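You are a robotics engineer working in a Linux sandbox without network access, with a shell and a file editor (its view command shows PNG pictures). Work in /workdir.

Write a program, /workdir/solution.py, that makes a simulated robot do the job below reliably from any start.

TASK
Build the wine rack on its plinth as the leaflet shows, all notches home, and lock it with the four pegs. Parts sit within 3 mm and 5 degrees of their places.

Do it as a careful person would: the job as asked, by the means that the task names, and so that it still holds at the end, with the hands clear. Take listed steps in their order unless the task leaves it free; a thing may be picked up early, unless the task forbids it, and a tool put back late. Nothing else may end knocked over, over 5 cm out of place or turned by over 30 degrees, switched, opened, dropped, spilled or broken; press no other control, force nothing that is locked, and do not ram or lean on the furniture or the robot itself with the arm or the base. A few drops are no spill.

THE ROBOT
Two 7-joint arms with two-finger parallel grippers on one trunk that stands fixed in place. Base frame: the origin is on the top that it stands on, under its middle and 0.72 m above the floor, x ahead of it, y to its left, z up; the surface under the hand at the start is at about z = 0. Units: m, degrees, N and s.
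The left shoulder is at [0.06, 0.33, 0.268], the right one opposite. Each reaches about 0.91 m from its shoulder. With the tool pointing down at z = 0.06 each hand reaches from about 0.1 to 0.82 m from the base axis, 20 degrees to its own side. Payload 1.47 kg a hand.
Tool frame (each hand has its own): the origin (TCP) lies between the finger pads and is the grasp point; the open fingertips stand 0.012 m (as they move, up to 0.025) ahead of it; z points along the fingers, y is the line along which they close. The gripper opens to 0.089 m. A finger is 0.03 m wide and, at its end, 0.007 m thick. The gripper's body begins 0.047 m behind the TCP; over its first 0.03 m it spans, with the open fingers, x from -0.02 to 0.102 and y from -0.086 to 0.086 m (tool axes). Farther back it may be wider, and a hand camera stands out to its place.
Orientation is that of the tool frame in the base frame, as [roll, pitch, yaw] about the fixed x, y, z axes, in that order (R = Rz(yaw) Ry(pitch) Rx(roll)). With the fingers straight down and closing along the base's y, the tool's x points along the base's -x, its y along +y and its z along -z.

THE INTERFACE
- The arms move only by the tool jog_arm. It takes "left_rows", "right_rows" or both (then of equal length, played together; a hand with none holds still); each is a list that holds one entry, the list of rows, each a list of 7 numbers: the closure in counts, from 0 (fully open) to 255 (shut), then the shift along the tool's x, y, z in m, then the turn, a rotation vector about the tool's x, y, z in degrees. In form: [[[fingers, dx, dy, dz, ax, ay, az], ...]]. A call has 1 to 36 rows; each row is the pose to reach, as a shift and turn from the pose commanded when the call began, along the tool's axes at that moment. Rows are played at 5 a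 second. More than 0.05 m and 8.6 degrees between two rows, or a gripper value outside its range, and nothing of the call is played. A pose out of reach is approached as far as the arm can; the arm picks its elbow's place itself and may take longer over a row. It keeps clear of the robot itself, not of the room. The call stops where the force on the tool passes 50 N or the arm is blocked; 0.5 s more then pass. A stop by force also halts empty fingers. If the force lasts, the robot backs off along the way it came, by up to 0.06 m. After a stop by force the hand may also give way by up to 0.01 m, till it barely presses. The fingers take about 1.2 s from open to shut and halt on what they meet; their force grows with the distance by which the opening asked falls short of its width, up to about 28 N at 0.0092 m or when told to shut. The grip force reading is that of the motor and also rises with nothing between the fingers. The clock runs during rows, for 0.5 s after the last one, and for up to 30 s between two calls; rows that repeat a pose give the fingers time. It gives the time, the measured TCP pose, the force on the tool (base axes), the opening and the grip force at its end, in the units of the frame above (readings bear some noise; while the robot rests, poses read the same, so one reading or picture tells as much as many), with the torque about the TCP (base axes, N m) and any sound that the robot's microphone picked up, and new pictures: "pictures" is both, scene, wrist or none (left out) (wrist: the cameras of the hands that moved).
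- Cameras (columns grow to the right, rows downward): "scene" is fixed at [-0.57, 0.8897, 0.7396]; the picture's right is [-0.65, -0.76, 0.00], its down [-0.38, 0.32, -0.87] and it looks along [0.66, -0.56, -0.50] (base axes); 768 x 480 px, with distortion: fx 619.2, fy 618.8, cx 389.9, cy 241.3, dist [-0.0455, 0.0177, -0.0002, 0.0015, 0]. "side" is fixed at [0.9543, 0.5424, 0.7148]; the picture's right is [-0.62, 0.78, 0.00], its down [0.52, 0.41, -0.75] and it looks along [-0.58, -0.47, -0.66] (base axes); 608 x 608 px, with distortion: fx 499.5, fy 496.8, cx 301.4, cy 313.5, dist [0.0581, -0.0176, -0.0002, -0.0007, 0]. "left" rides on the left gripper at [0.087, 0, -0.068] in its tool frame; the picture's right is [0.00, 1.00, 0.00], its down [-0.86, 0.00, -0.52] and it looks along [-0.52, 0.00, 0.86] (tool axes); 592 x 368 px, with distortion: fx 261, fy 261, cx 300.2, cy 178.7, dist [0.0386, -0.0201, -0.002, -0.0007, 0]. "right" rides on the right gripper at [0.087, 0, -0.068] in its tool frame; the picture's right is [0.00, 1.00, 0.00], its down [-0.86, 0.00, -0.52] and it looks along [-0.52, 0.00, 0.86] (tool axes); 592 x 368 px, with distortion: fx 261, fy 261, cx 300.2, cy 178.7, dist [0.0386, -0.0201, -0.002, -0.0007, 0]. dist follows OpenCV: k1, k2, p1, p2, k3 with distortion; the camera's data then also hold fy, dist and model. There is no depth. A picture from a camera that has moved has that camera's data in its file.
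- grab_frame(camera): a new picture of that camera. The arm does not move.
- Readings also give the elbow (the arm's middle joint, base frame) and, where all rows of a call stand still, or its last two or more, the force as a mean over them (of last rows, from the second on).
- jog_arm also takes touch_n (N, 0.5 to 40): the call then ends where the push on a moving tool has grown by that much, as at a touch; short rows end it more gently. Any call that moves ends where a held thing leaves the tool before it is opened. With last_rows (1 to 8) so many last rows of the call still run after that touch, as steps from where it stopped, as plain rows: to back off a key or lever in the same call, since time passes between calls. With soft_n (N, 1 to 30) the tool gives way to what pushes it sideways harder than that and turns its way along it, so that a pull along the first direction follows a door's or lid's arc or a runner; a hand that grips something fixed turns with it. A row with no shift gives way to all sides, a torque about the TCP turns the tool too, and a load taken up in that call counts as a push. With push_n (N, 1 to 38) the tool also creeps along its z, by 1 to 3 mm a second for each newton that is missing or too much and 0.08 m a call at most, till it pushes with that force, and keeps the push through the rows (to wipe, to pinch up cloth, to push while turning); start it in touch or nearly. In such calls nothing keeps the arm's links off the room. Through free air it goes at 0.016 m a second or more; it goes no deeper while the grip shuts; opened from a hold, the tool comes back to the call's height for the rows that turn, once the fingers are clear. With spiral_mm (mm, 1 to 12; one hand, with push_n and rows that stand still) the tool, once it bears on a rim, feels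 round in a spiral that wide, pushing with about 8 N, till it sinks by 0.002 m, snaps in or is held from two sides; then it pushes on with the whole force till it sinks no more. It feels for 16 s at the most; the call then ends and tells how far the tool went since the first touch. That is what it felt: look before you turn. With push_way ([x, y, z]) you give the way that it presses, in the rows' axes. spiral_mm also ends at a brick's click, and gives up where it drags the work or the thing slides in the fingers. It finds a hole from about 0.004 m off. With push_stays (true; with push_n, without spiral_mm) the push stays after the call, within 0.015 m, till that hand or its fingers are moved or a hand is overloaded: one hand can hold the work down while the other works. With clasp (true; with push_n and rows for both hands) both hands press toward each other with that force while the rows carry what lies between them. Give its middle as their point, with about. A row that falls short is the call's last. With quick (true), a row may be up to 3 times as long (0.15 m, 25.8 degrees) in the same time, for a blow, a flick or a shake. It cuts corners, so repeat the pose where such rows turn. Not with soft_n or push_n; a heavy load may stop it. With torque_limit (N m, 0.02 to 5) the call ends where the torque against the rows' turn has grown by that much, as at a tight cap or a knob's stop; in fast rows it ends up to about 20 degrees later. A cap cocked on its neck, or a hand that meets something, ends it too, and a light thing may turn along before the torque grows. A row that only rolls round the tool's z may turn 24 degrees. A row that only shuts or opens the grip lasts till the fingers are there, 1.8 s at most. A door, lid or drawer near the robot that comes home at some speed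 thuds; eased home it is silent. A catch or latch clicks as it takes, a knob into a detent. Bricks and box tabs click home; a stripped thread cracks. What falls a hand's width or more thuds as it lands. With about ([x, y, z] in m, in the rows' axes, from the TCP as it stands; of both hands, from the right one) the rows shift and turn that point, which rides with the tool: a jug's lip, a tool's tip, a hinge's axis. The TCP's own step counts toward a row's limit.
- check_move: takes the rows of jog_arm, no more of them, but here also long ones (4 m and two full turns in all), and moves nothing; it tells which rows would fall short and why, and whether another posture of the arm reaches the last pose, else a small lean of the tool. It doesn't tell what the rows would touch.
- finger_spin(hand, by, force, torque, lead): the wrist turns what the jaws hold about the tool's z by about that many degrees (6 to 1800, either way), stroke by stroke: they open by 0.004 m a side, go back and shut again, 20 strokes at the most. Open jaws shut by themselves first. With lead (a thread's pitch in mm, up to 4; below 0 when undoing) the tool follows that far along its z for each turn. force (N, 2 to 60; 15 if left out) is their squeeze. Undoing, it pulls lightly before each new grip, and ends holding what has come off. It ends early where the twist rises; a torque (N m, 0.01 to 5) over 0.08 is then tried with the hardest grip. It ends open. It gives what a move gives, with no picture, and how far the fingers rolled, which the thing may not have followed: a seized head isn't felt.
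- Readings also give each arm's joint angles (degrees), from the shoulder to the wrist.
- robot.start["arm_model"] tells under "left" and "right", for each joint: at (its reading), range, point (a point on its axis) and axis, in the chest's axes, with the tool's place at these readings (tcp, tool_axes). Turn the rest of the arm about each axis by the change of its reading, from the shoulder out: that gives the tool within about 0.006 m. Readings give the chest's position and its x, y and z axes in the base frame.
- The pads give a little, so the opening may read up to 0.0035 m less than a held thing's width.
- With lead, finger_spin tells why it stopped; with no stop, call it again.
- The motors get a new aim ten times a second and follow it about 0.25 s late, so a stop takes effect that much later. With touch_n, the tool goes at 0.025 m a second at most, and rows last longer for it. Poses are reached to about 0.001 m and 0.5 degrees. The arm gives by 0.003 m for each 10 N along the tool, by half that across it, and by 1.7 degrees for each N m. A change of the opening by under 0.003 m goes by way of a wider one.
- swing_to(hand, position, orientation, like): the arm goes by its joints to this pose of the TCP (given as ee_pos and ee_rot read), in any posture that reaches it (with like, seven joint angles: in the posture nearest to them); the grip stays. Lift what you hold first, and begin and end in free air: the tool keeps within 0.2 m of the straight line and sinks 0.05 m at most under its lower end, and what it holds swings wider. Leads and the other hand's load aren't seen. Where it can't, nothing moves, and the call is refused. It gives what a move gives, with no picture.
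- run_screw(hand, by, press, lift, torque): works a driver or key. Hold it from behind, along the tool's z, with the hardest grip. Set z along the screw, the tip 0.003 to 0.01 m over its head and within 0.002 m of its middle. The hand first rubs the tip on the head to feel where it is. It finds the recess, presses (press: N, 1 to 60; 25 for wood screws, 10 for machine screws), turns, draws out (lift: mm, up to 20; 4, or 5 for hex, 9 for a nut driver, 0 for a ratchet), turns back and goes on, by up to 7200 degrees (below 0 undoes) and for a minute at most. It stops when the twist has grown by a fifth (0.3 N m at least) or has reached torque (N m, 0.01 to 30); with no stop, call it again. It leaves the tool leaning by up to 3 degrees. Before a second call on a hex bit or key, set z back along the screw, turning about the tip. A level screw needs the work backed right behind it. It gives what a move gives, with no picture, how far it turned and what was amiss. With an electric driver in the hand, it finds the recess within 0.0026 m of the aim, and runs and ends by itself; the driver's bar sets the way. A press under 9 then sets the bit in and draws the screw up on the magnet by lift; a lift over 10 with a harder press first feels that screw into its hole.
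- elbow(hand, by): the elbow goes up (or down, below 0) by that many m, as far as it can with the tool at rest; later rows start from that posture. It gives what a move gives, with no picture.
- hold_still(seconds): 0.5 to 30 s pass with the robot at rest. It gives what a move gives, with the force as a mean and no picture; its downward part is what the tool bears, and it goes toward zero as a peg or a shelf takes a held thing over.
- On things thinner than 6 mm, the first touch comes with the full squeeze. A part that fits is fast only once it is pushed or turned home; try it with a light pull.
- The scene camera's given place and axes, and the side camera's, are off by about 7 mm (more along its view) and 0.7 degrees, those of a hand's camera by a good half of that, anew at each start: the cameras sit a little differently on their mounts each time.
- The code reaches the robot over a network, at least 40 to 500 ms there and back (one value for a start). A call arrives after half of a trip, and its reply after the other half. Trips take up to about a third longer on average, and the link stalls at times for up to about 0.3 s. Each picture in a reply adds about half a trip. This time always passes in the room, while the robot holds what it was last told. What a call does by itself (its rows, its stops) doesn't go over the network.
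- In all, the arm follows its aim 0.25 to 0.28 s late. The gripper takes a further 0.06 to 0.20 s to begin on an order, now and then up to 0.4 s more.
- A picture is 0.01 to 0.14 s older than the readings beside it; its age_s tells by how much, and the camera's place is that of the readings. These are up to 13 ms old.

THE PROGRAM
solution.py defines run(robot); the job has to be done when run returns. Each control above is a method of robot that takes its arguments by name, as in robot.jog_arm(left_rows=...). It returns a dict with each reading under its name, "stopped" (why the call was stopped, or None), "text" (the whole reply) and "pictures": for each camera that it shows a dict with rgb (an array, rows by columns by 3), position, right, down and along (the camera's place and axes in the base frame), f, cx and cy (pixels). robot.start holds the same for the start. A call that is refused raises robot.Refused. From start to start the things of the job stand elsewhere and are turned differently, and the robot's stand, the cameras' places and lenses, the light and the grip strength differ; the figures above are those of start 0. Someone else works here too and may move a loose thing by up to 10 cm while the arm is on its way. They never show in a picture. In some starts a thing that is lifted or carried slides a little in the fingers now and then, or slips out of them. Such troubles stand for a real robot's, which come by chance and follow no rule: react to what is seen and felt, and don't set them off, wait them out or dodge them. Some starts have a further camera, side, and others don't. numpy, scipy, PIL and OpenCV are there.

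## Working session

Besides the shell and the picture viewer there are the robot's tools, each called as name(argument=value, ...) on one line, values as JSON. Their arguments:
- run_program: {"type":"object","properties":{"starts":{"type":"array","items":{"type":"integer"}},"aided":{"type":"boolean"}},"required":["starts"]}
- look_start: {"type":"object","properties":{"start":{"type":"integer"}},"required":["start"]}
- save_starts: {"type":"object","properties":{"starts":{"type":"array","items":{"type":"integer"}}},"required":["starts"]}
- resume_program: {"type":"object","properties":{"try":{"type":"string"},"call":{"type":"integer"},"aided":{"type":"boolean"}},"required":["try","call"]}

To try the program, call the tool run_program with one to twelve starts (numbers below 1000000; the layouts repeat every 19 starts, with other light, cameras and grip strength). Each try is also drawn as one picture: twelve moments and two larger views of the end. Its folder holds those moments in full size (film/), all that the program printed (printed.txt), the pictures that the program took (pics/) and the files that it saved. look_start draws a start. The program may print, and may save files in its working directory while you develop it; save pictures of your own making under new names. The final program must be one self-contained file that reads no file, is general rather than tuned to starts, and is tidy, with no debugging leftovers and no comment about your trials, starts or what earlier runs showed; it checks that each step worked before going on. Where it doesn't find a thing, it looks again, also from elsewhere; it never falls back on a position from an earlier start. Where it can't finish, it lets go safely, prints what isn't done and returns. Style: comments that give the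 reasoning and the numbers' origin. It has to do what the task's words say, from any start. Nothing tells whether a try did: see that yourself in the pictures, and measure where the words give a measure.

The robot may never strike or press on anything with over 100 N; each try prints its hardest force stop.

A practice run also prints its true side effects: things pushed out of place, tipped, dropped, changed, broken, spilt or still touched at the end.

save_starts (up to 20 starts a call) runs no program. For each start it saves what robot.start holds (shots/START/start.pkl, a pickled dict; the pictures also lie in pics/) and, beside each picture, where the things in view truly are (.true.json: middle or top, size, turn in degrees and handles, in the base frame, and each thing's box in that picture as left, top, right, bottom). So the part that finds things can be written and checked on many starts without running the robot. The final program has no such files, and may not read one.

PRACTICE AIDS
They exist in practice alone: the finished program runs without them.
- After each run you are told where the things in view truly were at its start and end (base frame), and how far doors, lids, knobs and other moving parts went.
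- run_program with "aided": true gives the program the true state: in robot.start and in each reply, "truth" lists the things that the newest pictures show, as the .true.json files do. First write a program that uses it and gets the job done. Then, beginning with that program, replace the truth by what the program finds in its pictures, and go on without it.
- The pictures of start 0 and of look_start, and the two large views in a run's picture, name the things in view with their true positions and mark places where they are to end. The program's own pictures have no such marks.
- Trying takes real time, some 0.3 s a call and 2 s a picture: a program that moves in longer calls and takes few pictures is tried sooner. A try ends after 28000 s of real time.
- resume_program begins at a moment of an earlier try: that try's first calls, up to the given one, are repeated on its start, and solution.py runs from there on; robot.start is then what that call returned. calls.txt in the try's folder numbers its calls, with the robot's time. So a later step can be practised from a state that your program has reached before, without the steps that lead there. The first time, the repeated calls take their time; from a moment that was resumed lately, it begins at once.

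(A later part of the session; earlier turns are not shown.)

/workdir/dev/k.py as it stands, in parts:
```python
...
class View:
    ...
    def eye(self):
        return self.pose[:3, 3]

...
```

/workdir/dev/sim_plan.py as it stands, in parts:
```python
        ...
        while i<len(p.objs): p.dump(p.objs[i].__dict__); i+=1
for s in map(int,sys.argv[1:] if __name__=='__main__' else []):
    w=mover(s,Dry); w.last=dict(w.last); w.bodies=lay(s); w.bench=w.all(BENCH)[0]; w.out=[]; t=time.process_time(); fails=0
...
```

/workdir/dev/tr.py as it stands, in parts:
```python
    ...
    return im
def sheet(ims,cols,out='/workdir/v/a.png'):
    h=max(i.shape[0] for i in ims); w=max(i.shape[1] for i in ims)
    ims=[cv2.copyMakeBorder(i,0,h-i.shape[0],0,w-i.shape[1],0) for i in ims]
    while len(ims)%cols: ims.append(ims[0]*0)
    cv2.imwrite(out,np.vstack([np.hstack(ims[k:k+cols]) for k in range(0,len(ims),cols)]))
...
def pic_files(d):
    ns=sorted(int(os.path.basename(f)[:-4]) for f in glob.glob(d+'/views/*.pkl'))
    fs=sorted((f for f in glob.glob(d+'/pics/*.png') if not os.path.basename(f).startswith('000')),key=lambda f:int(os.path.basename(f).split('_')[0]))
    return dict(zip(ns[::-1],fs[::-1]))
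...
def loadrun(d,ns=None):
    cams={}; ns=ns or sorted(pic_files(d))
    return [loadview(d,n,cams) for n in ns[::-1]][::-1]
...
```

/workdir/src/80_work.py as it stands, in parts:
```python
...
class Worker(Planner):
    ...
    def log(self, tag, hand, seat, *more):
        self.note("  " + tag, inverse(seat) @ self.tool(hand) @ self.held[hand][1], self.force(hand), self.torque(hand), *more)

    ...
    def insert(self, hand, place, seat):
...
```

```bash
cd /workdir; for s in 15 17 4; do echo "=== $s"; grep -B9 -A32 -m1 "slipped out" runs/018_start$s/log.txt | grep -v "review.* 0.000 0 " | cut -c1-170; done; cat runs/018_start15/calls.txt | head -3
```

```text
=== 15
 328.9 #172   measure plinth 0.722 489 0.706 (0.4 -0.3 -0.4 | 0.10 -0.03 0.04)
 328.9 #172   measure rail 0.731 267 0.716 (0.1 -0.4 -0.0 | -0.61 -0.06 0.02)
 328.9 #172 == checkpoint 3 cpu 54
 328.9 #172 take right rail at (0.350, 0.240, 0.027) 1.579 (0.0 0.0 30.1 | 180.00 0.00 180.00) 0.030
 341.9 #178   measure rail 0.822 104 0.727 (-0.1 0.3 -0.0 | 0.13 -0.16 0.01)
 343.4 #180   measure rail 0.825 192 0.747 (0.1 0.1 0.1 | 0.10 0.03 -0.01)
 347.3 #182   down None (-0.5 -0.5 -0.1 | 0.21 0.03 -0.28) [0.  0.3 0.4]
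 349.0 #183   shut 0.014 27.900 (-0.6 -0.6 0.0 | 0.21 0.03 -0.28) [ 0.5 -0.7 -0.1]
 350.3 #184   lift None 0.014 [ 0.3  0.1 -0.5] 0.030
       TROUBLE the rail at (0.350, 0.239, 0.075) slipped out of the right hand
 352.8 #185 == checkpoint 3 cpu 56
 366.4 #193   review plinth at (0.509, -0.204, 0.010) 0.722 137 0.659 (-0.4 -0.2 0.1 | -0.02 0.12 0.02)
 366.4 #193   review rail at (0.475, 0.094, 0.021) 0.781 191 0.706 (-0.1 0.1 -0.1 | 0.12 -0.05 0.06)
 366.4 #193   review rail at (0.308, 0.240, 0.027) 0.793 556 0.699 (-0.3 -0.2 -0.3 | -0.14 0.05 0.00)
 366.4 #193   review rail at (0.266, 0.240, 0.027) 0.773 435 0.707 (-0.2 -0.2 -0.3 | -0.01 0.05 0.04)
 366.4 #193   review rail at (0.224, 0.240, 0.027) 0.789 601 0.712 (-0.3 -0.1 -0.2 | 0.20 0.07 -0.01)
 366.4 #193   review top bar at (0.282, -0.147, 0.017) 0.748 85 0.633 (1.1 -0.1 -0.0 | 0.04 0.02 -0.10)
 366.4 #193   review peg at (0.593, -0.037, 0.007) 0.735 9 0.544 (1.7 -0.3 -2.7 | 0.00 -0.84 0.11)
 366.4 #193   review peg at (0.132, -0.122, 0.007) 0.544 22 0.495 (0.8 0.0 0.3 | 0.00 -0.26 0.02)
 366.4 #193   review peg at (0.110, -0.019, 0.007) 0.660 108 0.642 (-0.4 0.0 0.0 | 0.20 -0.19 0.01)
 366.4 #193 found rail at (0.350, 0.241, 0.027) 0.828 0.768 426
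 366.4 #193 == checkpoint 3 cpu 58
 366.4 #193 take right rail at (0.308, 0.240, 0.027) 1.579 (0.0 0.0 30.1 | 180.00 0.00 180.00) 0.030
 375.5 #197   measure rail 0.807 106 0.691 (0.2 0.2 0.1 | 0.20 -0.16 0.00)
 377.7 #199   measure rail 0.809 197 0.720 (0.1 0.2 0.2 | 0.15 0.01 -0.01)
 381.5 #201   down None (-0.8 1.2 0.5 | -0.02 0.10 -0.37) [-0.7  0.   0.5]
 383.2 #202   shut 0.014 28.300 (0.1 0.5 0.2 | 0.08 0.10 -0.07) [-1.8 -0.4 -0.1]
 384.5 #203   lift None 0.014 [ 0.  -0.1 -1.9] 0.030
 387.8 #204   lift None 0.014 [ 0.2  0.6 -0.7] 0.020
 387.8 #204 == checkpoint 3 cpu 59
 387.8 #204 fit right rail (0.0 -65.0 22.0 | 0.00 0.00 180.00) [  7.7602   7.5044   0.     130.8038  -0.1017  41.7036   8.9119]
 400.4 #209   watched True [ 32.4  31.3   0.5 131.6 -41.3 -50.5  91.4]
 400.4 #211   measure plinth 0.643 317 0.608 (0.0 0.2 -0.2 | 0.06 0.01 -0.00)
 400.4 #211   measure rail 0.769 143 0.740 (-0.5 0.3 0.8 | 0.25 0.27 0.23)
 400.4 #211   measure rail 0.729 167 0.672 (0.1 0.4 -0.1 | 0.27 -0.04 -0.06)
 400.4 #211   in hand (-0.1 0.0 29.9 | 180.00 0.10 180.00) (0.2 0.6 29.2 | -179.48 -0.13 179.82)
=== 17
 428.9 #232   measure plinth 0.668 597 0.655 (-0.0 0.1 0.1 | -0.02 0.14 -0.05)
 428.9 #232   measure side panel 0.753 179 0.689 (-0.1 -1.4 0.1 | -0.72 -0.00 0.03)
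 428.9 #232 == checkpoint 6 cpu 52
 428.9 #232 take right rail at (0.350, 0.139, 0.028) 1.579 (0.0 0.0 30.1 | 180.00 0.00 0.00) 0.030
 442.4 #238   measure rail 0.789 104 0.637 (-0.4 0.4 0.1 | 0.11 -0.00 -0.07)
 443.8 #240   measure rail 0.785 196 0.617 (0.2 0.2 0.2 | 0.21 -0.11 0.01)
 447.7 #242   down None (0.1 -0.2 -0.2 | -0.22 -0.16 -0.08) [-1.2 -0.3  0.2]
 449.4 #243   shut 0.014 28.300 (0.1 -0.2 -0.6 | -0.02 -0.36 0.21) [ 0.  -0.2 -0.2]
 450.6 #244   lift None 0.014 [-0.2  0.3 -0.8] -0.000
       TROUBLE the rail at (0.350, 0.139, 0.093) slipped out of the right hand
 453.9 #245 == checkpoint 6 cpu 53
 468.8 #253   review plinth at (0.513, -0.283, 0.010) 0.685 212 0.667 (0.9 -0.9 -0.1 | -0.51 -0.42 -0.07)
 468.8 #253   review rail at (0.308, 0.139, 0.027) 0.660 470 0.627 (0.6 0.4 -0.6 | 0.06 -0.06 0.04)
 468.8 #253   review rail at (0.266, 0.140, 0.027) 0.790 390 0.701 (-0.1 -0.4 -0.5 | -0.26 -0.12 0.06)
 468.8 #253   review rail at (0.224, 0.140, 0.027) 0.781 573 0.680 (0.0 -0.2 -0.3 | 0.13 -0.05 0.04)
 468.8 #253   review peg at (0.101, 0.035, 0.007) 0.672 135 0.565 (-0.1 -0.0 -0.4 | 0.12 -0.59 0.06)
 468.8 #253   review peg at (0.178, -0.024, 0.007) 0.682 96 0.627 (0.1 0.2 0.2 | 0.34 0.02 -0.04)
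 468.8 #253   review peg at (0.049, -0.082, 0.008) 0.672 53 0.642 (0.1 0.2 0.4 | -0.02 2.02 -0.28)
 468.8 #253 found rail at (0.338, 0.143, 0.035) 0.500 0.363 327
 468.8 #253 found rail at (0.337, 0.137, 0.021) 0.487 0.480 229
 468.8 #253 == checkpoint 6 cpu 56
 468.8 #253 take right rail at (0.266, 0.140, 0.027) 1.579 (0.0 0.0 30.1 | 180.00 0.00 180.00) 0.030
 480.4 #258   measure rail 0.787 104 0.653 (1.1 0.6 0.3 | 0.20 -0.09 -0.14)
 481.8 #260   measure rail 0.771 195 0.642 (-0.4 0.3 0.3 | 0.25 0.10 0.00)
 485.7 #262   down None (0.3 0.4 -0.3 | 0.19 0.12 -0.01) [ 0.1 -0.2 -0.7]
 487.4 #263   shut 0.014 27.800 (0.3 0.4 -0.1 | 0.19 0.22 -0.01) [-0.7 -0.5  0.5]
 488.6 #264   lift None 0.014 [ 0.1  0.  -1. ] 0.030
 491.9 #265   lift None 0.014 [-0.5  0.2 -1.1] -0.030
 491.9 #265 == checkpoint 6 cpu 58
 491.9 #265 fit right rail (0.0 65.0 130.0 | 0.00 0.00 180.00) [ 13.0239   5.3655   0.     113.958   -0.9256  60.7906  37.0558]
 498.6 #268   watched True [ 26.   12.9   3.5 106.8  64.4  47.5 -25.4]
 498.6 #270   measure plinth 0.658 652 0.568 (-0.9 0.8 -0.3 | 0.23 0.05 0.28)
 498.6 #270   measure rail 0.711 126 0.633 (-0.5 0.3 -0.4 | 0.37 -0.01 -0.01)
 498.6 #270   measure rail 0.703 150 0.603 (0.3 0.1 0.1 | 0.23 0.03 0.09)
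 498.6 #270   in hand (-0.4 0.0 30.2 | 180.00 0.22 180.00) (-0.2 0.4 30.5 | -179.41 0.20 179.92)
 498.6 #270   measure side panel 0.592 75 0.534 (0.1 -0.1 0.1 | 0.00 0.03 -0.02)
 498.6 #270   measure side panel 0.648 49 0.624 (0.1 -0.1 -0.1 | -0.12 -0.01 -0.02)
=== 4
 698.0 #332 take right rail at (0.203, 0.284, 0.029) 2.409 (-44.5 0.0 36.1 | 180.00 0.00 0.00) 0.030
 708.6 #336   measure rail 0.775 86 0.640 (-0.3 -0.1 -0.2 | -0.41 -0.22 -0.02)
 710.8 #338   measure rail 0.785 168 0.707 (-0.1 -0.1 -0.2 | -0.44 0.02 -0.01)
 715.7 #340   down None (-0.4 2.1 0.3 | -0.08 -0.13 0.33) [ 0.3 -0.7  0.2]
 717.7 #341   shut 0.014 22.800 (-0.3 0.6 -1.0 | -0.18 0.07 0.02) [-0.4 -1.1  2.7]
 719.2 #342   lift stopped in row 3 (right hand): the force on the tool changed by as much as was asked; the commanded pose now lies on the row's line, as far along as th
 720.6 #343   lift stopped in row 2 (right hand): the force on the tool changed by as much as was asked; the commanded pose now lies on the row's line, as far along as th
 720.6 #343 == checkpoint 11 cpu 63
 720.6 #343 fit right rail (0.0 -65.0 238.0 | 0.00 0.00 180.00) [  26.5916   -3.6323    0.      105.271    -0.1934   78.4759 -125.288 ]
       TROUBLE the rail at (0.202, 0.281, 0.114) slipped out of the right hand
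 725.5 #346 == checkpoint 11 cpu 64
 746.5 #355   review plinth at (0.464, -0.048, 0.010) 0.667 261 0.605 (0.8 -0.4 -0.1 | -0.03 0.19 -0.05)
 746.5 #355   review top bar at (0.302, -0.366, 0.023) 0.504 16 0.474 (1.7 2.2 0.0 | 0.01 0.02 0.85)
 746.5 #355   review peg at (0.481, 0.171, 0.006) 0.586 79 0.514 (-2.3 0.1 -0.3 | -0.02 -1.68 0.21)
 746.5 #355   review peg at (0.134, -0.170, 0.007) 0.317 8 0.323 (2.2 0.0 0.2 | 0.00 -0.33 0.02)
 746.5 #355   review peg at (0.156, 0.068, 0.007) 0.590 76 0.538 (-0.6 0.0 -1.1 | 0.02 -1.66 0.19)
 746.5 #355 found rail at (0.205, 0.284, 0.030) 0.752 0.785 414
 746.5 #355 == checkpoint 11 cpu 66
 746.5 #355 take right rail at (0.205, 0.284, 0.030) 2.409 (-44.5 0.0 36.1 | 180.00 0.00 0.00) 0.030
 761.0 #360   measure rail 0.777 90 0.617 (-0.5 0.4 -0.2 | 0.00 -0.12 -0.04)
 763.3 #362   measure rail 0.796 170 0.677 (-0.1 -0.0 -0.1 | -0.01 -0.02 0.01)
 768.3 #364   down None (-0.7 0.3 0.1 | -0.02 -0.03 -0.21) [-0.2  1.1  0.3]
 770.1 #365   shut 0.014 22.900 (-0.7 0.3 -0.1 | -0.12 -0.03 -0.11) [ 0.7 -0.3 -0.4]
 771.6 #366   lift stopped in row 3 (right hand): the force on the tool changed by as much as was asked; the commanded pose now lies on the row's line, as far along as th
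 773.1 #367   lift stopped in row 3 (right hand): the force on the tool changed by as much as was asked; the commanded pose now lies on the row's line, as far along as th
 773.1 #367 == checkpoint 11 cpu 68
 773.1 #367 fit right rail (0.0 -65.0 238.0 | 0.00 0.00 0.00) [ 36.4764 -12.2351   0.     114.314   -0.0456  78.1546  64.6211]
 789.3 #373   watched True [   3.1   28.9    0.8   93.    70.6  106.3 -125.9]
 789.3 #375   measure plinth 0.698 1019 0.626 (-1.3 0.7 0.5 | -0.02 -0.15 0.06)
 789.3 #375   measure rail 0.231 215 0.203 (1.7 0.2 -4.8 | 0.15 2.29 0.09)
 789.3 #375   measure rail 0.225 244 0.182 (2.7 0.2 -1.1 | 0.16 0.84 -0.02)
       TROUBLE the rail is not seen in the hand
 789.3 #375 == checkpoint 11 cpu 69
 789.3 #375 fit right rail (0.0 -65.0 238.0 | 0.00 0.00 0.00) [ 36.8409 -12.3094   0.     114.3235  -0.1908  78.1714  64.9509]
 793.9 #377   watched True [   3.    28.5    0.7   93.4   70.5  106.4 -126. ]
 793.9 #379   measure plinth 0.680 1020 0.603 (-0.7 0.1 -0.0 | 0.01 -0.02 0.02)
 793.9 #379   measure rail 0.225 214 0.197 (1.9 0.2 -4.3 | 0.15 2.14 0.13)
 793.9 #379   measure rail 0.235 242 0.178 (2.6 0.1 -0.9 | 0.13 0.85 -0.09)
       TROUBLE the rail is not seen in the hand
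 793.9 #379 == checkpoint 11 cpu 70
1 1.4 s jog_arm
2 3.3 s jog_arm
3 4.5 s swing_to
```

```bash
cd /workdir; cat > /tmp/v.py <<'EOF'
import sys; sys.path.insert(0,'dev')
from tr import *
def views(run,ns,out='/workdir/v/a.png',cols=2,sc=1):
    vs=loadrun('runs/'+run,ns); ims=[]
    for v in vs:
        im=cv2.resize(v.rgb[...,::-1].copy(),None,fx=sc,fy=sc); cv2.putText(im,'#%d %s'%(v.n,v.hand),(4,14),0,0.5,(0,255,255),1); ims.append(im)
    return ims
if __name__=='__main__':
    ims=[]
    for run,lo,hi in (('018_start13',182,189),('018_start17',245,253),('018_start5',301,302)):
        ns=[n for n in pic_files('runs/'+run) if lo<=n<=hi]; ims+=views(run,sorted(ns))
    sheet(ims,3)
EOF
cp /tmp/v.py dev/vw.py; rm -f v/a.png; python3 dev/vw.py
```

```text
(no output)
```

View /workdir/v/a.png

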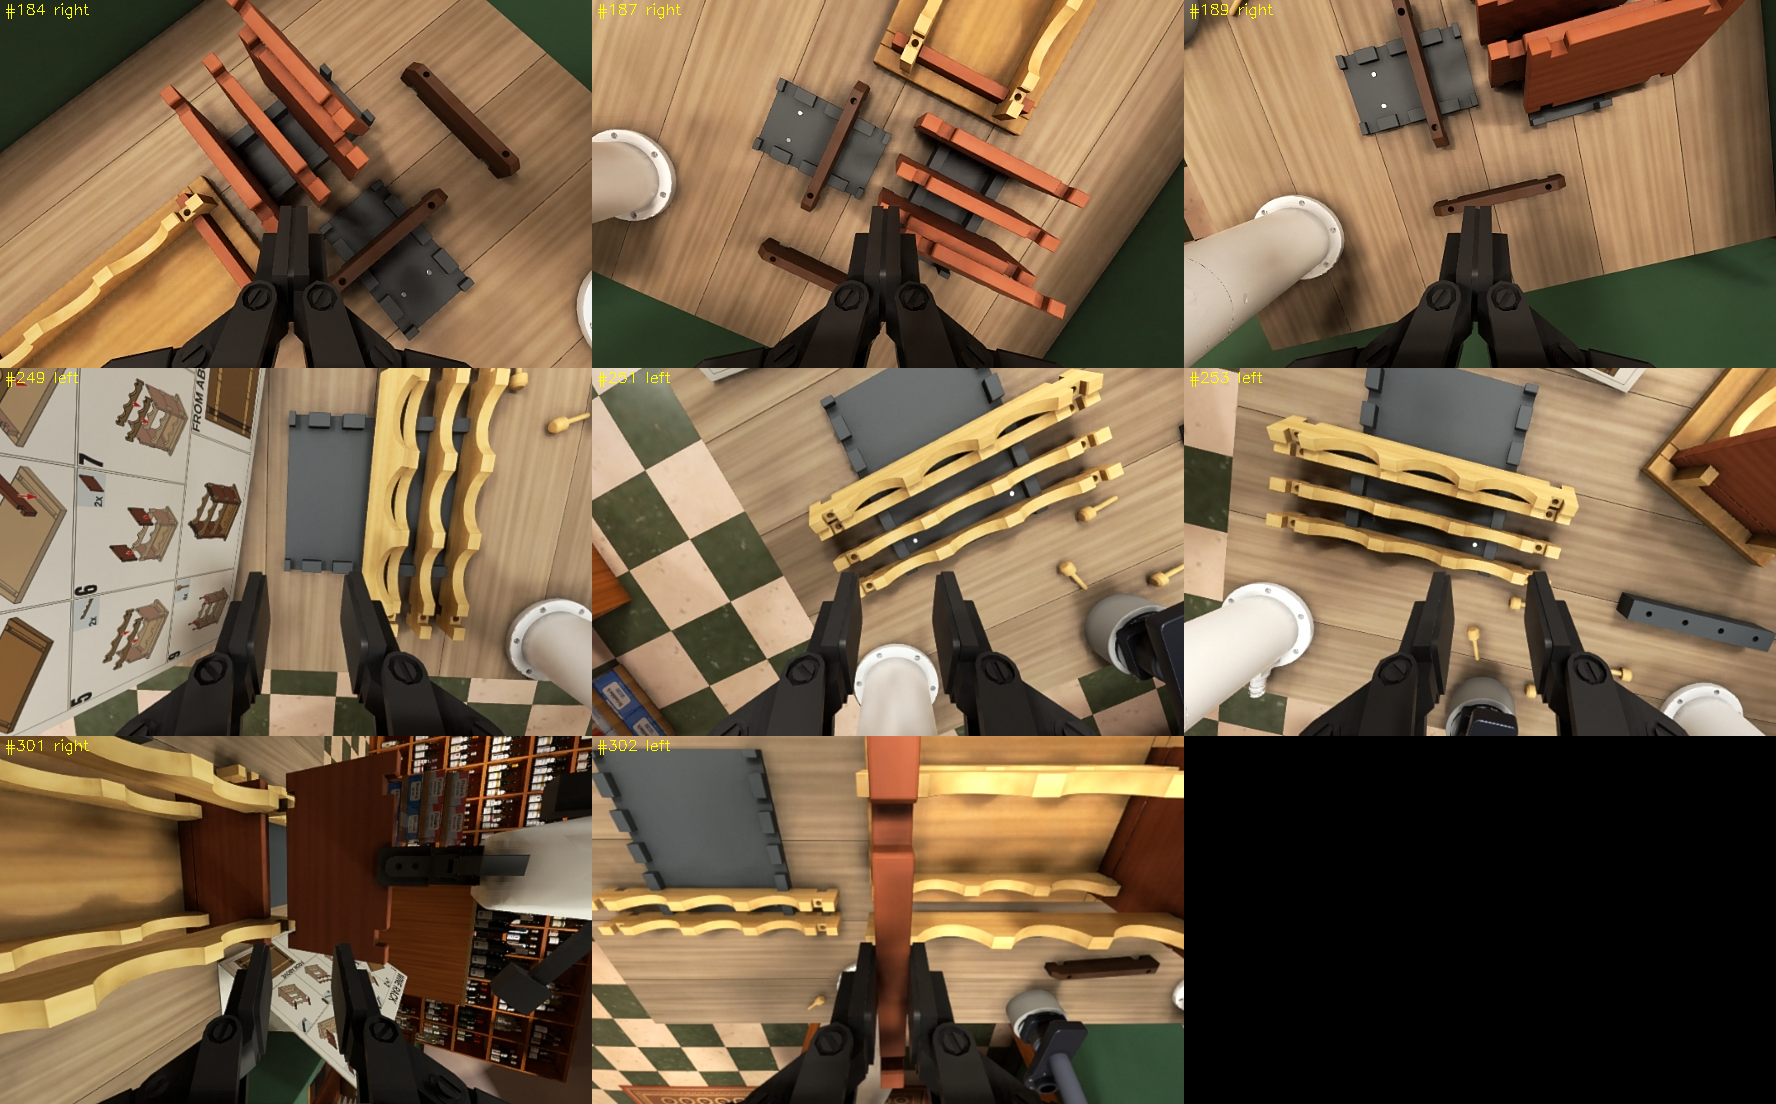

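```bash
cd /workdir; cat > dev/slides.py <<'EOF'
import re,sys,glob,numpy as np
from scipy.spatial.transform import Rotation as R
def T(s):
    v=[float(x) for x in s.replace('|',' ').split()]; t=np.eye(4); t[:3,3]=v[:3]; t[:3,:3]=R.from_euler('xyz',v[3:],degrees=True).as_matrix(); return t
for d in sorted(glob.glob('runs/%s_start*'%sys.argv[1])):
    out=[]; name=''
    for l in open(d+'/log.txt'):
        if ' fit ' in l: name=l.split()[4]+l.split()[1]
        if 'in hand' in l and '(' in l:
            a,b=[T(x) for x in re.findall(r'\(([^)]*)\)',l)]; e=b[:3,3]-a[:3,3]; r=np.degrees(R.from_matrix(b[:3,:3]@a[:3,:3].T).as_rotvec())
            if abs(e).max()>2.2 or abs(r).max()>1.5: out.append('%s(%.1f %.1f %.1f|%.1f %.1f %.1f)'%(name,*e,*r))
        if 'slipped' in l: out.append('SLIP')
    print(d[5:],' '.join(out))
EOF
python3 dev/slides.py 015; python3 dev/slides.py 018;  grep -h "press" runs/018_start*/log.txt | cut -c1-30,160-420 | head -30
```

```text
015_start0 
015_start11 side#300(1.4 0.7 -2.3|-0.3 0.2 0.0) top#400(0.2 0.3 -2.2|-0.2 -0.5 0.1) peg#448(-2.2 0.4 1.7|-0.2 1.8 -0.3)
015_start2 
015_start3 rail#135(0.6 -0.3 2.8|0.5 0.3 0.0) rail#296(0.4 0.7 5.1|-0.6 0.4 -0.1) top#343(0.1 0.3 4.5|-0.3 0.1 -0.0)
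015_start4 
015_start6 
015_start7 peg#445(0.7 0.1 -0.7|-0.1 3.8 -0.1)
015_start8 
018_start1 peg#442(-0.8 0.1 0.9|-0.0 -1.9 -0.0) peg#579(-0.8 0.3 -0.2|-0.1 2.2 -0.1)
018_start12 peg#449(0.6 0.2 -2.4|-0.1 -2.7 0.2)
018_start13 runner#85(1.0 -0.0 3.7|0.2 0.0 0.0) runner#108(-1.3 -0.1 2.3|0.1 -3.2 -0.0) SLIP
018_start14 peg#465(1.5 0.4 -2.4|-0.2 -2.7 0.3) peg#543(-0.1 0.3 -0.8|-0.2 -3.2 0.1)
018_start15 SLIP rail#288(0.2 0.7 9.0|-0.7 0.2 -0.2) side#343(1.3 0.6 6.4|-0.2 0.5 0.0) peg#501(0.8 0.3 -1.1|-0.1 -2.3 0.1)
018_start16 peg#463(-1.2 0.1 0.8|-0.1 -3.3 -0.1)
018_start17 SLIP rail#289(-0.7 0.3 4.7|-0.3 0.2 -0.1) side#337(0.0 -0.3 6.8|0.3 0.0 0.0)
018_start18 peg#466(-1.7 0.3 0.7|-0.1 -5.9 -0.0) peg#466(-2.4 0.0 1.2|0.0 4.4 -0.0) peg#499(-1.9 -0.1 0.0|0.0 8.8 -0.1) peg#499(0.3 0.1 -1.2|-0.1 3.4 -0.1) peg#556(0.0 -0.1 -0.7|0.0 2.0 0.0) peg#682(-2.1 0.5 0.6|-0.3 -2.1 -0.3)
018_start3 side#270(0.2 -0.3 2.5|0.1 0.1 0.1) side#307(-0.9 0.7 4.1|-0.3 -0.5 0.1) rail#331(0.1 -0.4 7.3|0.6 0.3 0.0) top#380(0.2 -0.2 7.4|0.4 -0.5 0.1) peg#433(0.7 0.4 -1.4|-0.2 -4.9 0.1) peg#463(0.4 0.2 0.8|-0.1 -1.5 0.1) peg#493(0.7 0.3 -0.6|-0.2 -4.6 0.2)
018_start4 SLIP
018_start5 side#171(0.5 -0.1 6.0|0.2 0.1 0.0) side#196(0.4 -0.8 3.3|0.5 0.1 -0.0) side#271(1.3 -0.2 11.4|0.1 0.1 -0.0)
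018_start9 side#162(2.3 0.4 -1.0|0.0 -0.1 0.0) peg#413(0.0 0.2 -0.2|-0.1 -3.5 -0.0) peg#470(1.0 0.3 -0.7|-0.1 -2.8 0.1)
 786.7 #459   press stopped in along as the tool got (-0.3 0.6 0.2 | -0.09 0.00 -0.07) 0.000 [0.6 0.6 1.6] ut the tool's z of: [310.0, -210.0] | chest position: [0.0, -0.0001, 0.2681] | chest axes: [[1.0, 0.0, 0.0], [0.0, 1.0, 0.0], [0.0, 0.0, 1.0]] | stopped in row 14 (left hand): the forc
 908.6 #532   press None (0.6 44.1, -41.0] | right_elbow: [0.1084, -0.2752, 0.5556] | right joints allow a turn about the tool's z of: [210.0, -130.0] | chest position: [0.0, -0.0001, 0.2681] | chest axes: [[1.0, 0.0, 0.0001], [0.0, 1.0, 0.0], [-0.0001, 0.0, 1.0]]
 957.4 #561   press stopped in along as the tool got (0.4 -0.2 0.3 | 0.00 0.00 0.00) 0.000 [0.5 0.5 1.7] out the tool's z of: [30.0, -360.0] | chest position: [0.0, -0.0001, 0.2681] | chest axes: [[1.0, 0.0, 0.0], [0.0, 1.0, 0.0], [0.0, 0.0, 1.0]] | stopped in row 14 (left hand): the force 
1019.5 #594   press stopped in along as the tool got (0.9 0.7 -0.3 | -0.12 0.39 0.50) 0.001 [-0.7  0.6  1.8] out the tool's z of: [50.0, -300.0] | chest position: [0.0, -0.0001, 0.2681] | chest axes: [[1.0, 0.0, 0.0], [0.0, 1.0, 0.0], [0.0, 0.0, 1.0]] | stopped in row 14 (left hand): the fo
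 765.8 #466   press None (0.5 1.7, -58.6, -145.8] | right_elbow: [0.2181, -0.3043, 0.5186] | right joints allow a turn about the tool's z of: [360.0, -30.0] | chest position: [0.0, -0.0, 0.268] | chest axes: [[1.0, 0.0, 0.0002], [0.0, 1.0, 0.0], [-0.0002, 0.0, 1.0]]
 817.0 #497   press stopped inr along as the tool got (-0.5 1.0 -0.2 | 0.07 0.20 0.43) -0.000 [ 0.5 -0.1  2.1]  about the tool's z of: [50.0, -300.0] | chest position: [0.0, -0.0, 0.268] | chest axes: [[1.0, 0.0, 0.0], [0.0, 1.0, 0.0], [0.0, 0.0, 1.0]] | stopped in row 15 (right hand): the 
 756.0 #449   press stopped inr along as the tool got (0.6 -1.2 -0.9 | 0.01 0.81 0.06) 0.001 [-0.4 -0.2  0.7] t the tool's z of: [320.0, -310.0] | chest position: [-0.0001, 0.0, 0.2681] | chest axes: [[1.0, 0.0, 0.0], [0.0, 1.0, 0.0], [0.0, 0.0, 1.0]] | stopped in row 15 (right hand): the f
 807.8 #480   press stopped inr along as the tool got (-0.2 0.3 0.8 | 0.01 -0.30 -0.10) 0.000 [0.6 0.7 1.6] t the tool's z of: [130.0, -300.0] | chest position: [-0.0001, 0.0, 0.2681] | chest axes: [[1.0, 0.0, 0.0], [0.0, 1.0, 0.0], [0.0, 0.0, 1.0]] | stopped in row 14 (right hand): the for
 864.1 #510   press stopped inr along as the tool got (-0.4 -0.1 0.6 | 0.35 -0.01 -0.40) -0.000 [ 0.6 -0.3  1.7] t the tool's z of: [110.0, -240.0] | chest position: [-0.0001, 0.0, 0.2681] | chest axes: [[1.0, 0.0, 0.0], [0.0, 1.0, 0.0], [0.0, 0.0, 1.0]] | stopped in row 15 (right hand): th
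 953.4 #560   press stopped in along as the tool got (0.3 -0.3 -0.4 | -0.04 -0.21 0.39) -0.000 [-0.5 -0.1  2.6] ut the tool's z of: [300.0, -130.0] | chest position: [-0.0001, 0.0, 0.2681] | chest axes: [[1.0, 0.0, 0.0], [0.0, 1.0, 0.0], [0.0, 0.0, 1.0]] | stopped in row 14 (left hand): the
 936.2 #519   press None (0.2 2.3, 157.5] | right_elbow: [-0.0553, -0.3664, 0.5411] | left joints allow a turn about the tool's z of: [150.0, -360.0] | chest position: [-0.0002, 0.0, 0.2681] | chest axes: [[1.0, 0.0, 0.0001], [0.0, 1.0, 0.0], [-0.0001, 0.0, 1.0]]
1042.7 #571   press stopped inr along as the tool got (-0.2 -0.1 0.2 | -0.02 0.11 0.09) 0.000 [0.8 1.  1.5] t the tool's z of: [230.0, -240.0] | chest position: [-0.0002, 0.0, 0.2681] | chest axes: [[1.0, 0.0, 0.0], [0.0, 1.0, 0.0], [0.0, 0.0, 1.0]] | stopped in row 14 (right hand): the for
 877.4 #482   press None (0.3 .3, 19.6] | right_elbow: [0.1502, -0.2905, 0.5491] | right joints allow a turn about the tool's z of: [150.0, -200.0] | chest position: [0.0001, 0.0001, 0.2681] | chest axes: [[1.0, 0.0, 0.0001], [0.0, 1.0, 0.0], [-0.0001, 0.0, 1.0]]
 947.9 #515   press None (0.3 .1, 70.2] | right_elbow: [0.2839, -0.5115, 0.3444] | right joints allow a turn about the tool's z of: [160.0, -280.0] | chest position: [0.0001, 0.0001, 0.2681] | chest axes: [[1.0, 0.0, 0.0002], [0.0, 1.0, 0.0], [-0.0002, 0.0, 1.0]]
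1020.1 #555   press None (-1.2.9] | right_elbow: [0.124, -0.1017, 0.4487] | right joints allow a turn about the tool's z of: [320.0, -150.0] | chest position: [0.0001, 0.0001, 0.2681] | chest axes: [[1.0, 0.0, 0.0001], [0.0, 1.0, 0.0001], [-0.0001, -0.0001, 1.0]]
1073.4 #586   press None (0.5 .7] | right_elbow: [0.2616, -0.174, 0.4244] | right joints allow a turn about the tool's z of: [270.0, -80.0] | chest position: [0.0001, 0.0001, 0.2681] | chest axes: [[1.0, 0.0, 0.0001], [0.0, 1.0, 0.0001], [-0.0001, -0.0001, 1.0]]
 990.4 #528   press None (5.9 joints allow a turn about the tool's z of: [110.0, -310.0] | chest position: [0.0001, -0.0, 0.2679] | chest axes: [[1.0, 0.0, 0.0], [0.0, 1.0, 0.0], [0.0, 0.0, 1.0]] | hardest press of base, trunk or arm so far: 111 N | stops so far: 5
1085.8 #574   press None (0.1 llow a turn about the tool's z of: [310.0, -160.0] | chest position: [0.0001, -0.0, 0.2679] | chest axes: [[1.0, 0.0, 0.0002], [0.0, 1.0, 0.0], [-0.0002, 0.0, 1.0]] | hardest press of base, trunk or arm so far: 111 N | stops so far: 5
1143.3 #606   press stopped inr along as the tool got (0.4 1.5 0.6 | 0.00 0.00 0.04) 0.000 [-0.5  0.1  1.5] 0.2679] | chest axes: [[1.0, 0.0, 0.0], [0.0, 1.0, 0.0], [0.0, 0.0, 1.0]] | hardest press of base, trunk or arm so far: 111 N | stops so far: 5 | stopped in row 15 (right hand): the f
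1203.3 #645   press None (-0.2a turn about the tool's z of: [120.0, -230.0] | chest position: [0.0001, -0.0, 0.2679] | chest axes: [[1.0, 0.0, 0.0001], [0.0, 1.0, -0.0001], [-0.0001, 0.0001, 1.0]] | hardest press of base, trunk or arm so far: 111 N | stops so far: 5
1326.9 #706   press None (0.5 z of: [150.0, -200.0] | chest position: [0.0001, -0.0, 0.2679] | chest axes: [[1.0, 0.0, 0.0002], [0.0, 1.0, -0.0001], [-0.0002, 0.0001, 1.0]] | hardest press of base, trunk or arm so far: 111 N | stops so far: 6, the hardest at 56 N
 917.0 #447   press stopped inr along as the tool got (0.1 1.3 0.6 | 0.00 -0.10 -0.03) -0.000 [-0.2  0.7  1. ] he tool's z of: [120.0, -240.0] | chest position: [0.0002, -0.0002, 0.2679] | chest axes: [[1.0, 0.0, 0.0], [0.0, 1.0, 0.0], [0.0, 0.0, 1.0]] | stopped in row 14 (right hand): the 
 978.9 #477   press stopped in along as the tool got (-0.7 0.5 0.0 | 0.01 -0.30 0.21) 0.001 [ 0.2 -0.2  2.4] the tool's z of: [210.0, -140.0] | chest position: [0.0002, -0.0002, 0.2679] | chest axes: [[1.0, 0.0, 0.0], [0.0, 1.0, 0.0], [0.0, 0.0, 1.0]] | stopped in row 14 (left hand): the fo
1049.3 #509   press None (0.4 , -119.4] | right_elbow: [0.3089, -0.2389, 0.4057] | right joints allow a turn about the tool's z of: [290.0, -60.0] | chest position: [0.0002, -0.0002, 0.2679] | chest axes: [[1.0, 0.0, 0.0001], [0.0, 1.0, 0.0], [-0.0001, 0.0, 1.0]]
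1115.0 #540   press stopped in along as the tool got (0.3 -0.1 -0.0 | 0.11 0.10 0.37) 0.000 [0.  0.1 1.3]  the tool's z of: [60.0, -300.0] | chest position: [0.0002, -0.0002, 0.2679] | chest axes: [[1.0, 0.0, 0.0], [0.0, 1.0, 0.0], [0.0, 0.0, 1.0]] | stopped in row 15 (left hand): the force
 874.2 #426   press stopped in along as the tool got (0.2 0.2 0.2 | 0.09 -0.30 0.12) -0.000 [0.6 0.2 1.4]  the tool's z of: [300.0, -150.0] | chest position: [0.0002, 0.0001, 0.2681] | chest axes: [[1.0, 0.0, 0.0], [0.0, 1.0, 0.0], [0.0, 0.0, 1.0]] | stopped in row 14 (left hand): the force
 923.6 #453   press stopped in along as the tool got (-0.2 0.0 0.3 | -0.01 -0.20 0.10) 0.000 [0.6 0.  1.5]  the tool's z of: [200.0, -150.0] | chest position: [0.0002, 0.0001, 0.2681] | chest axes: [[1.0, 0.0, 0.0], [0.0, 1.0, 0.0], [0.0, 0.0, 1.0]] | stopped in row 14 (left hand): the forc
 978.4 #483   press stopped in along as the tool got (-0.2 0.2 -0.5 | 0.11 -0.20 0.31) 0.000 [0.  1.4 1.9]  the tool's z of: [230.0, -130.0] | chest position: [0.0002, 0.0001, 0.2681] | chest axes: [[1.0, 0.0, 0.0], [0.0, 1.0, 0.0], [0.0, 0.0, 1.0]] | stopped in row 14 (left hand): the forc
1108.1 #544   press stopped inr along as the tool got (0.6 0.5 0.4 | 0.17 0.13 -0.43) 0.001 [-0.6  0.5  0.8]  the tool's z of: [300.0, -40.0] | chest position: [0.0002, 0.0001, 0.2681] | chest axes: [[1.0, 0.0, 0.0], [0.0, 1.0, 0.0], [0.0, 0.0, 1.0]] | stopped in row 15 (right hand): the fo
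```

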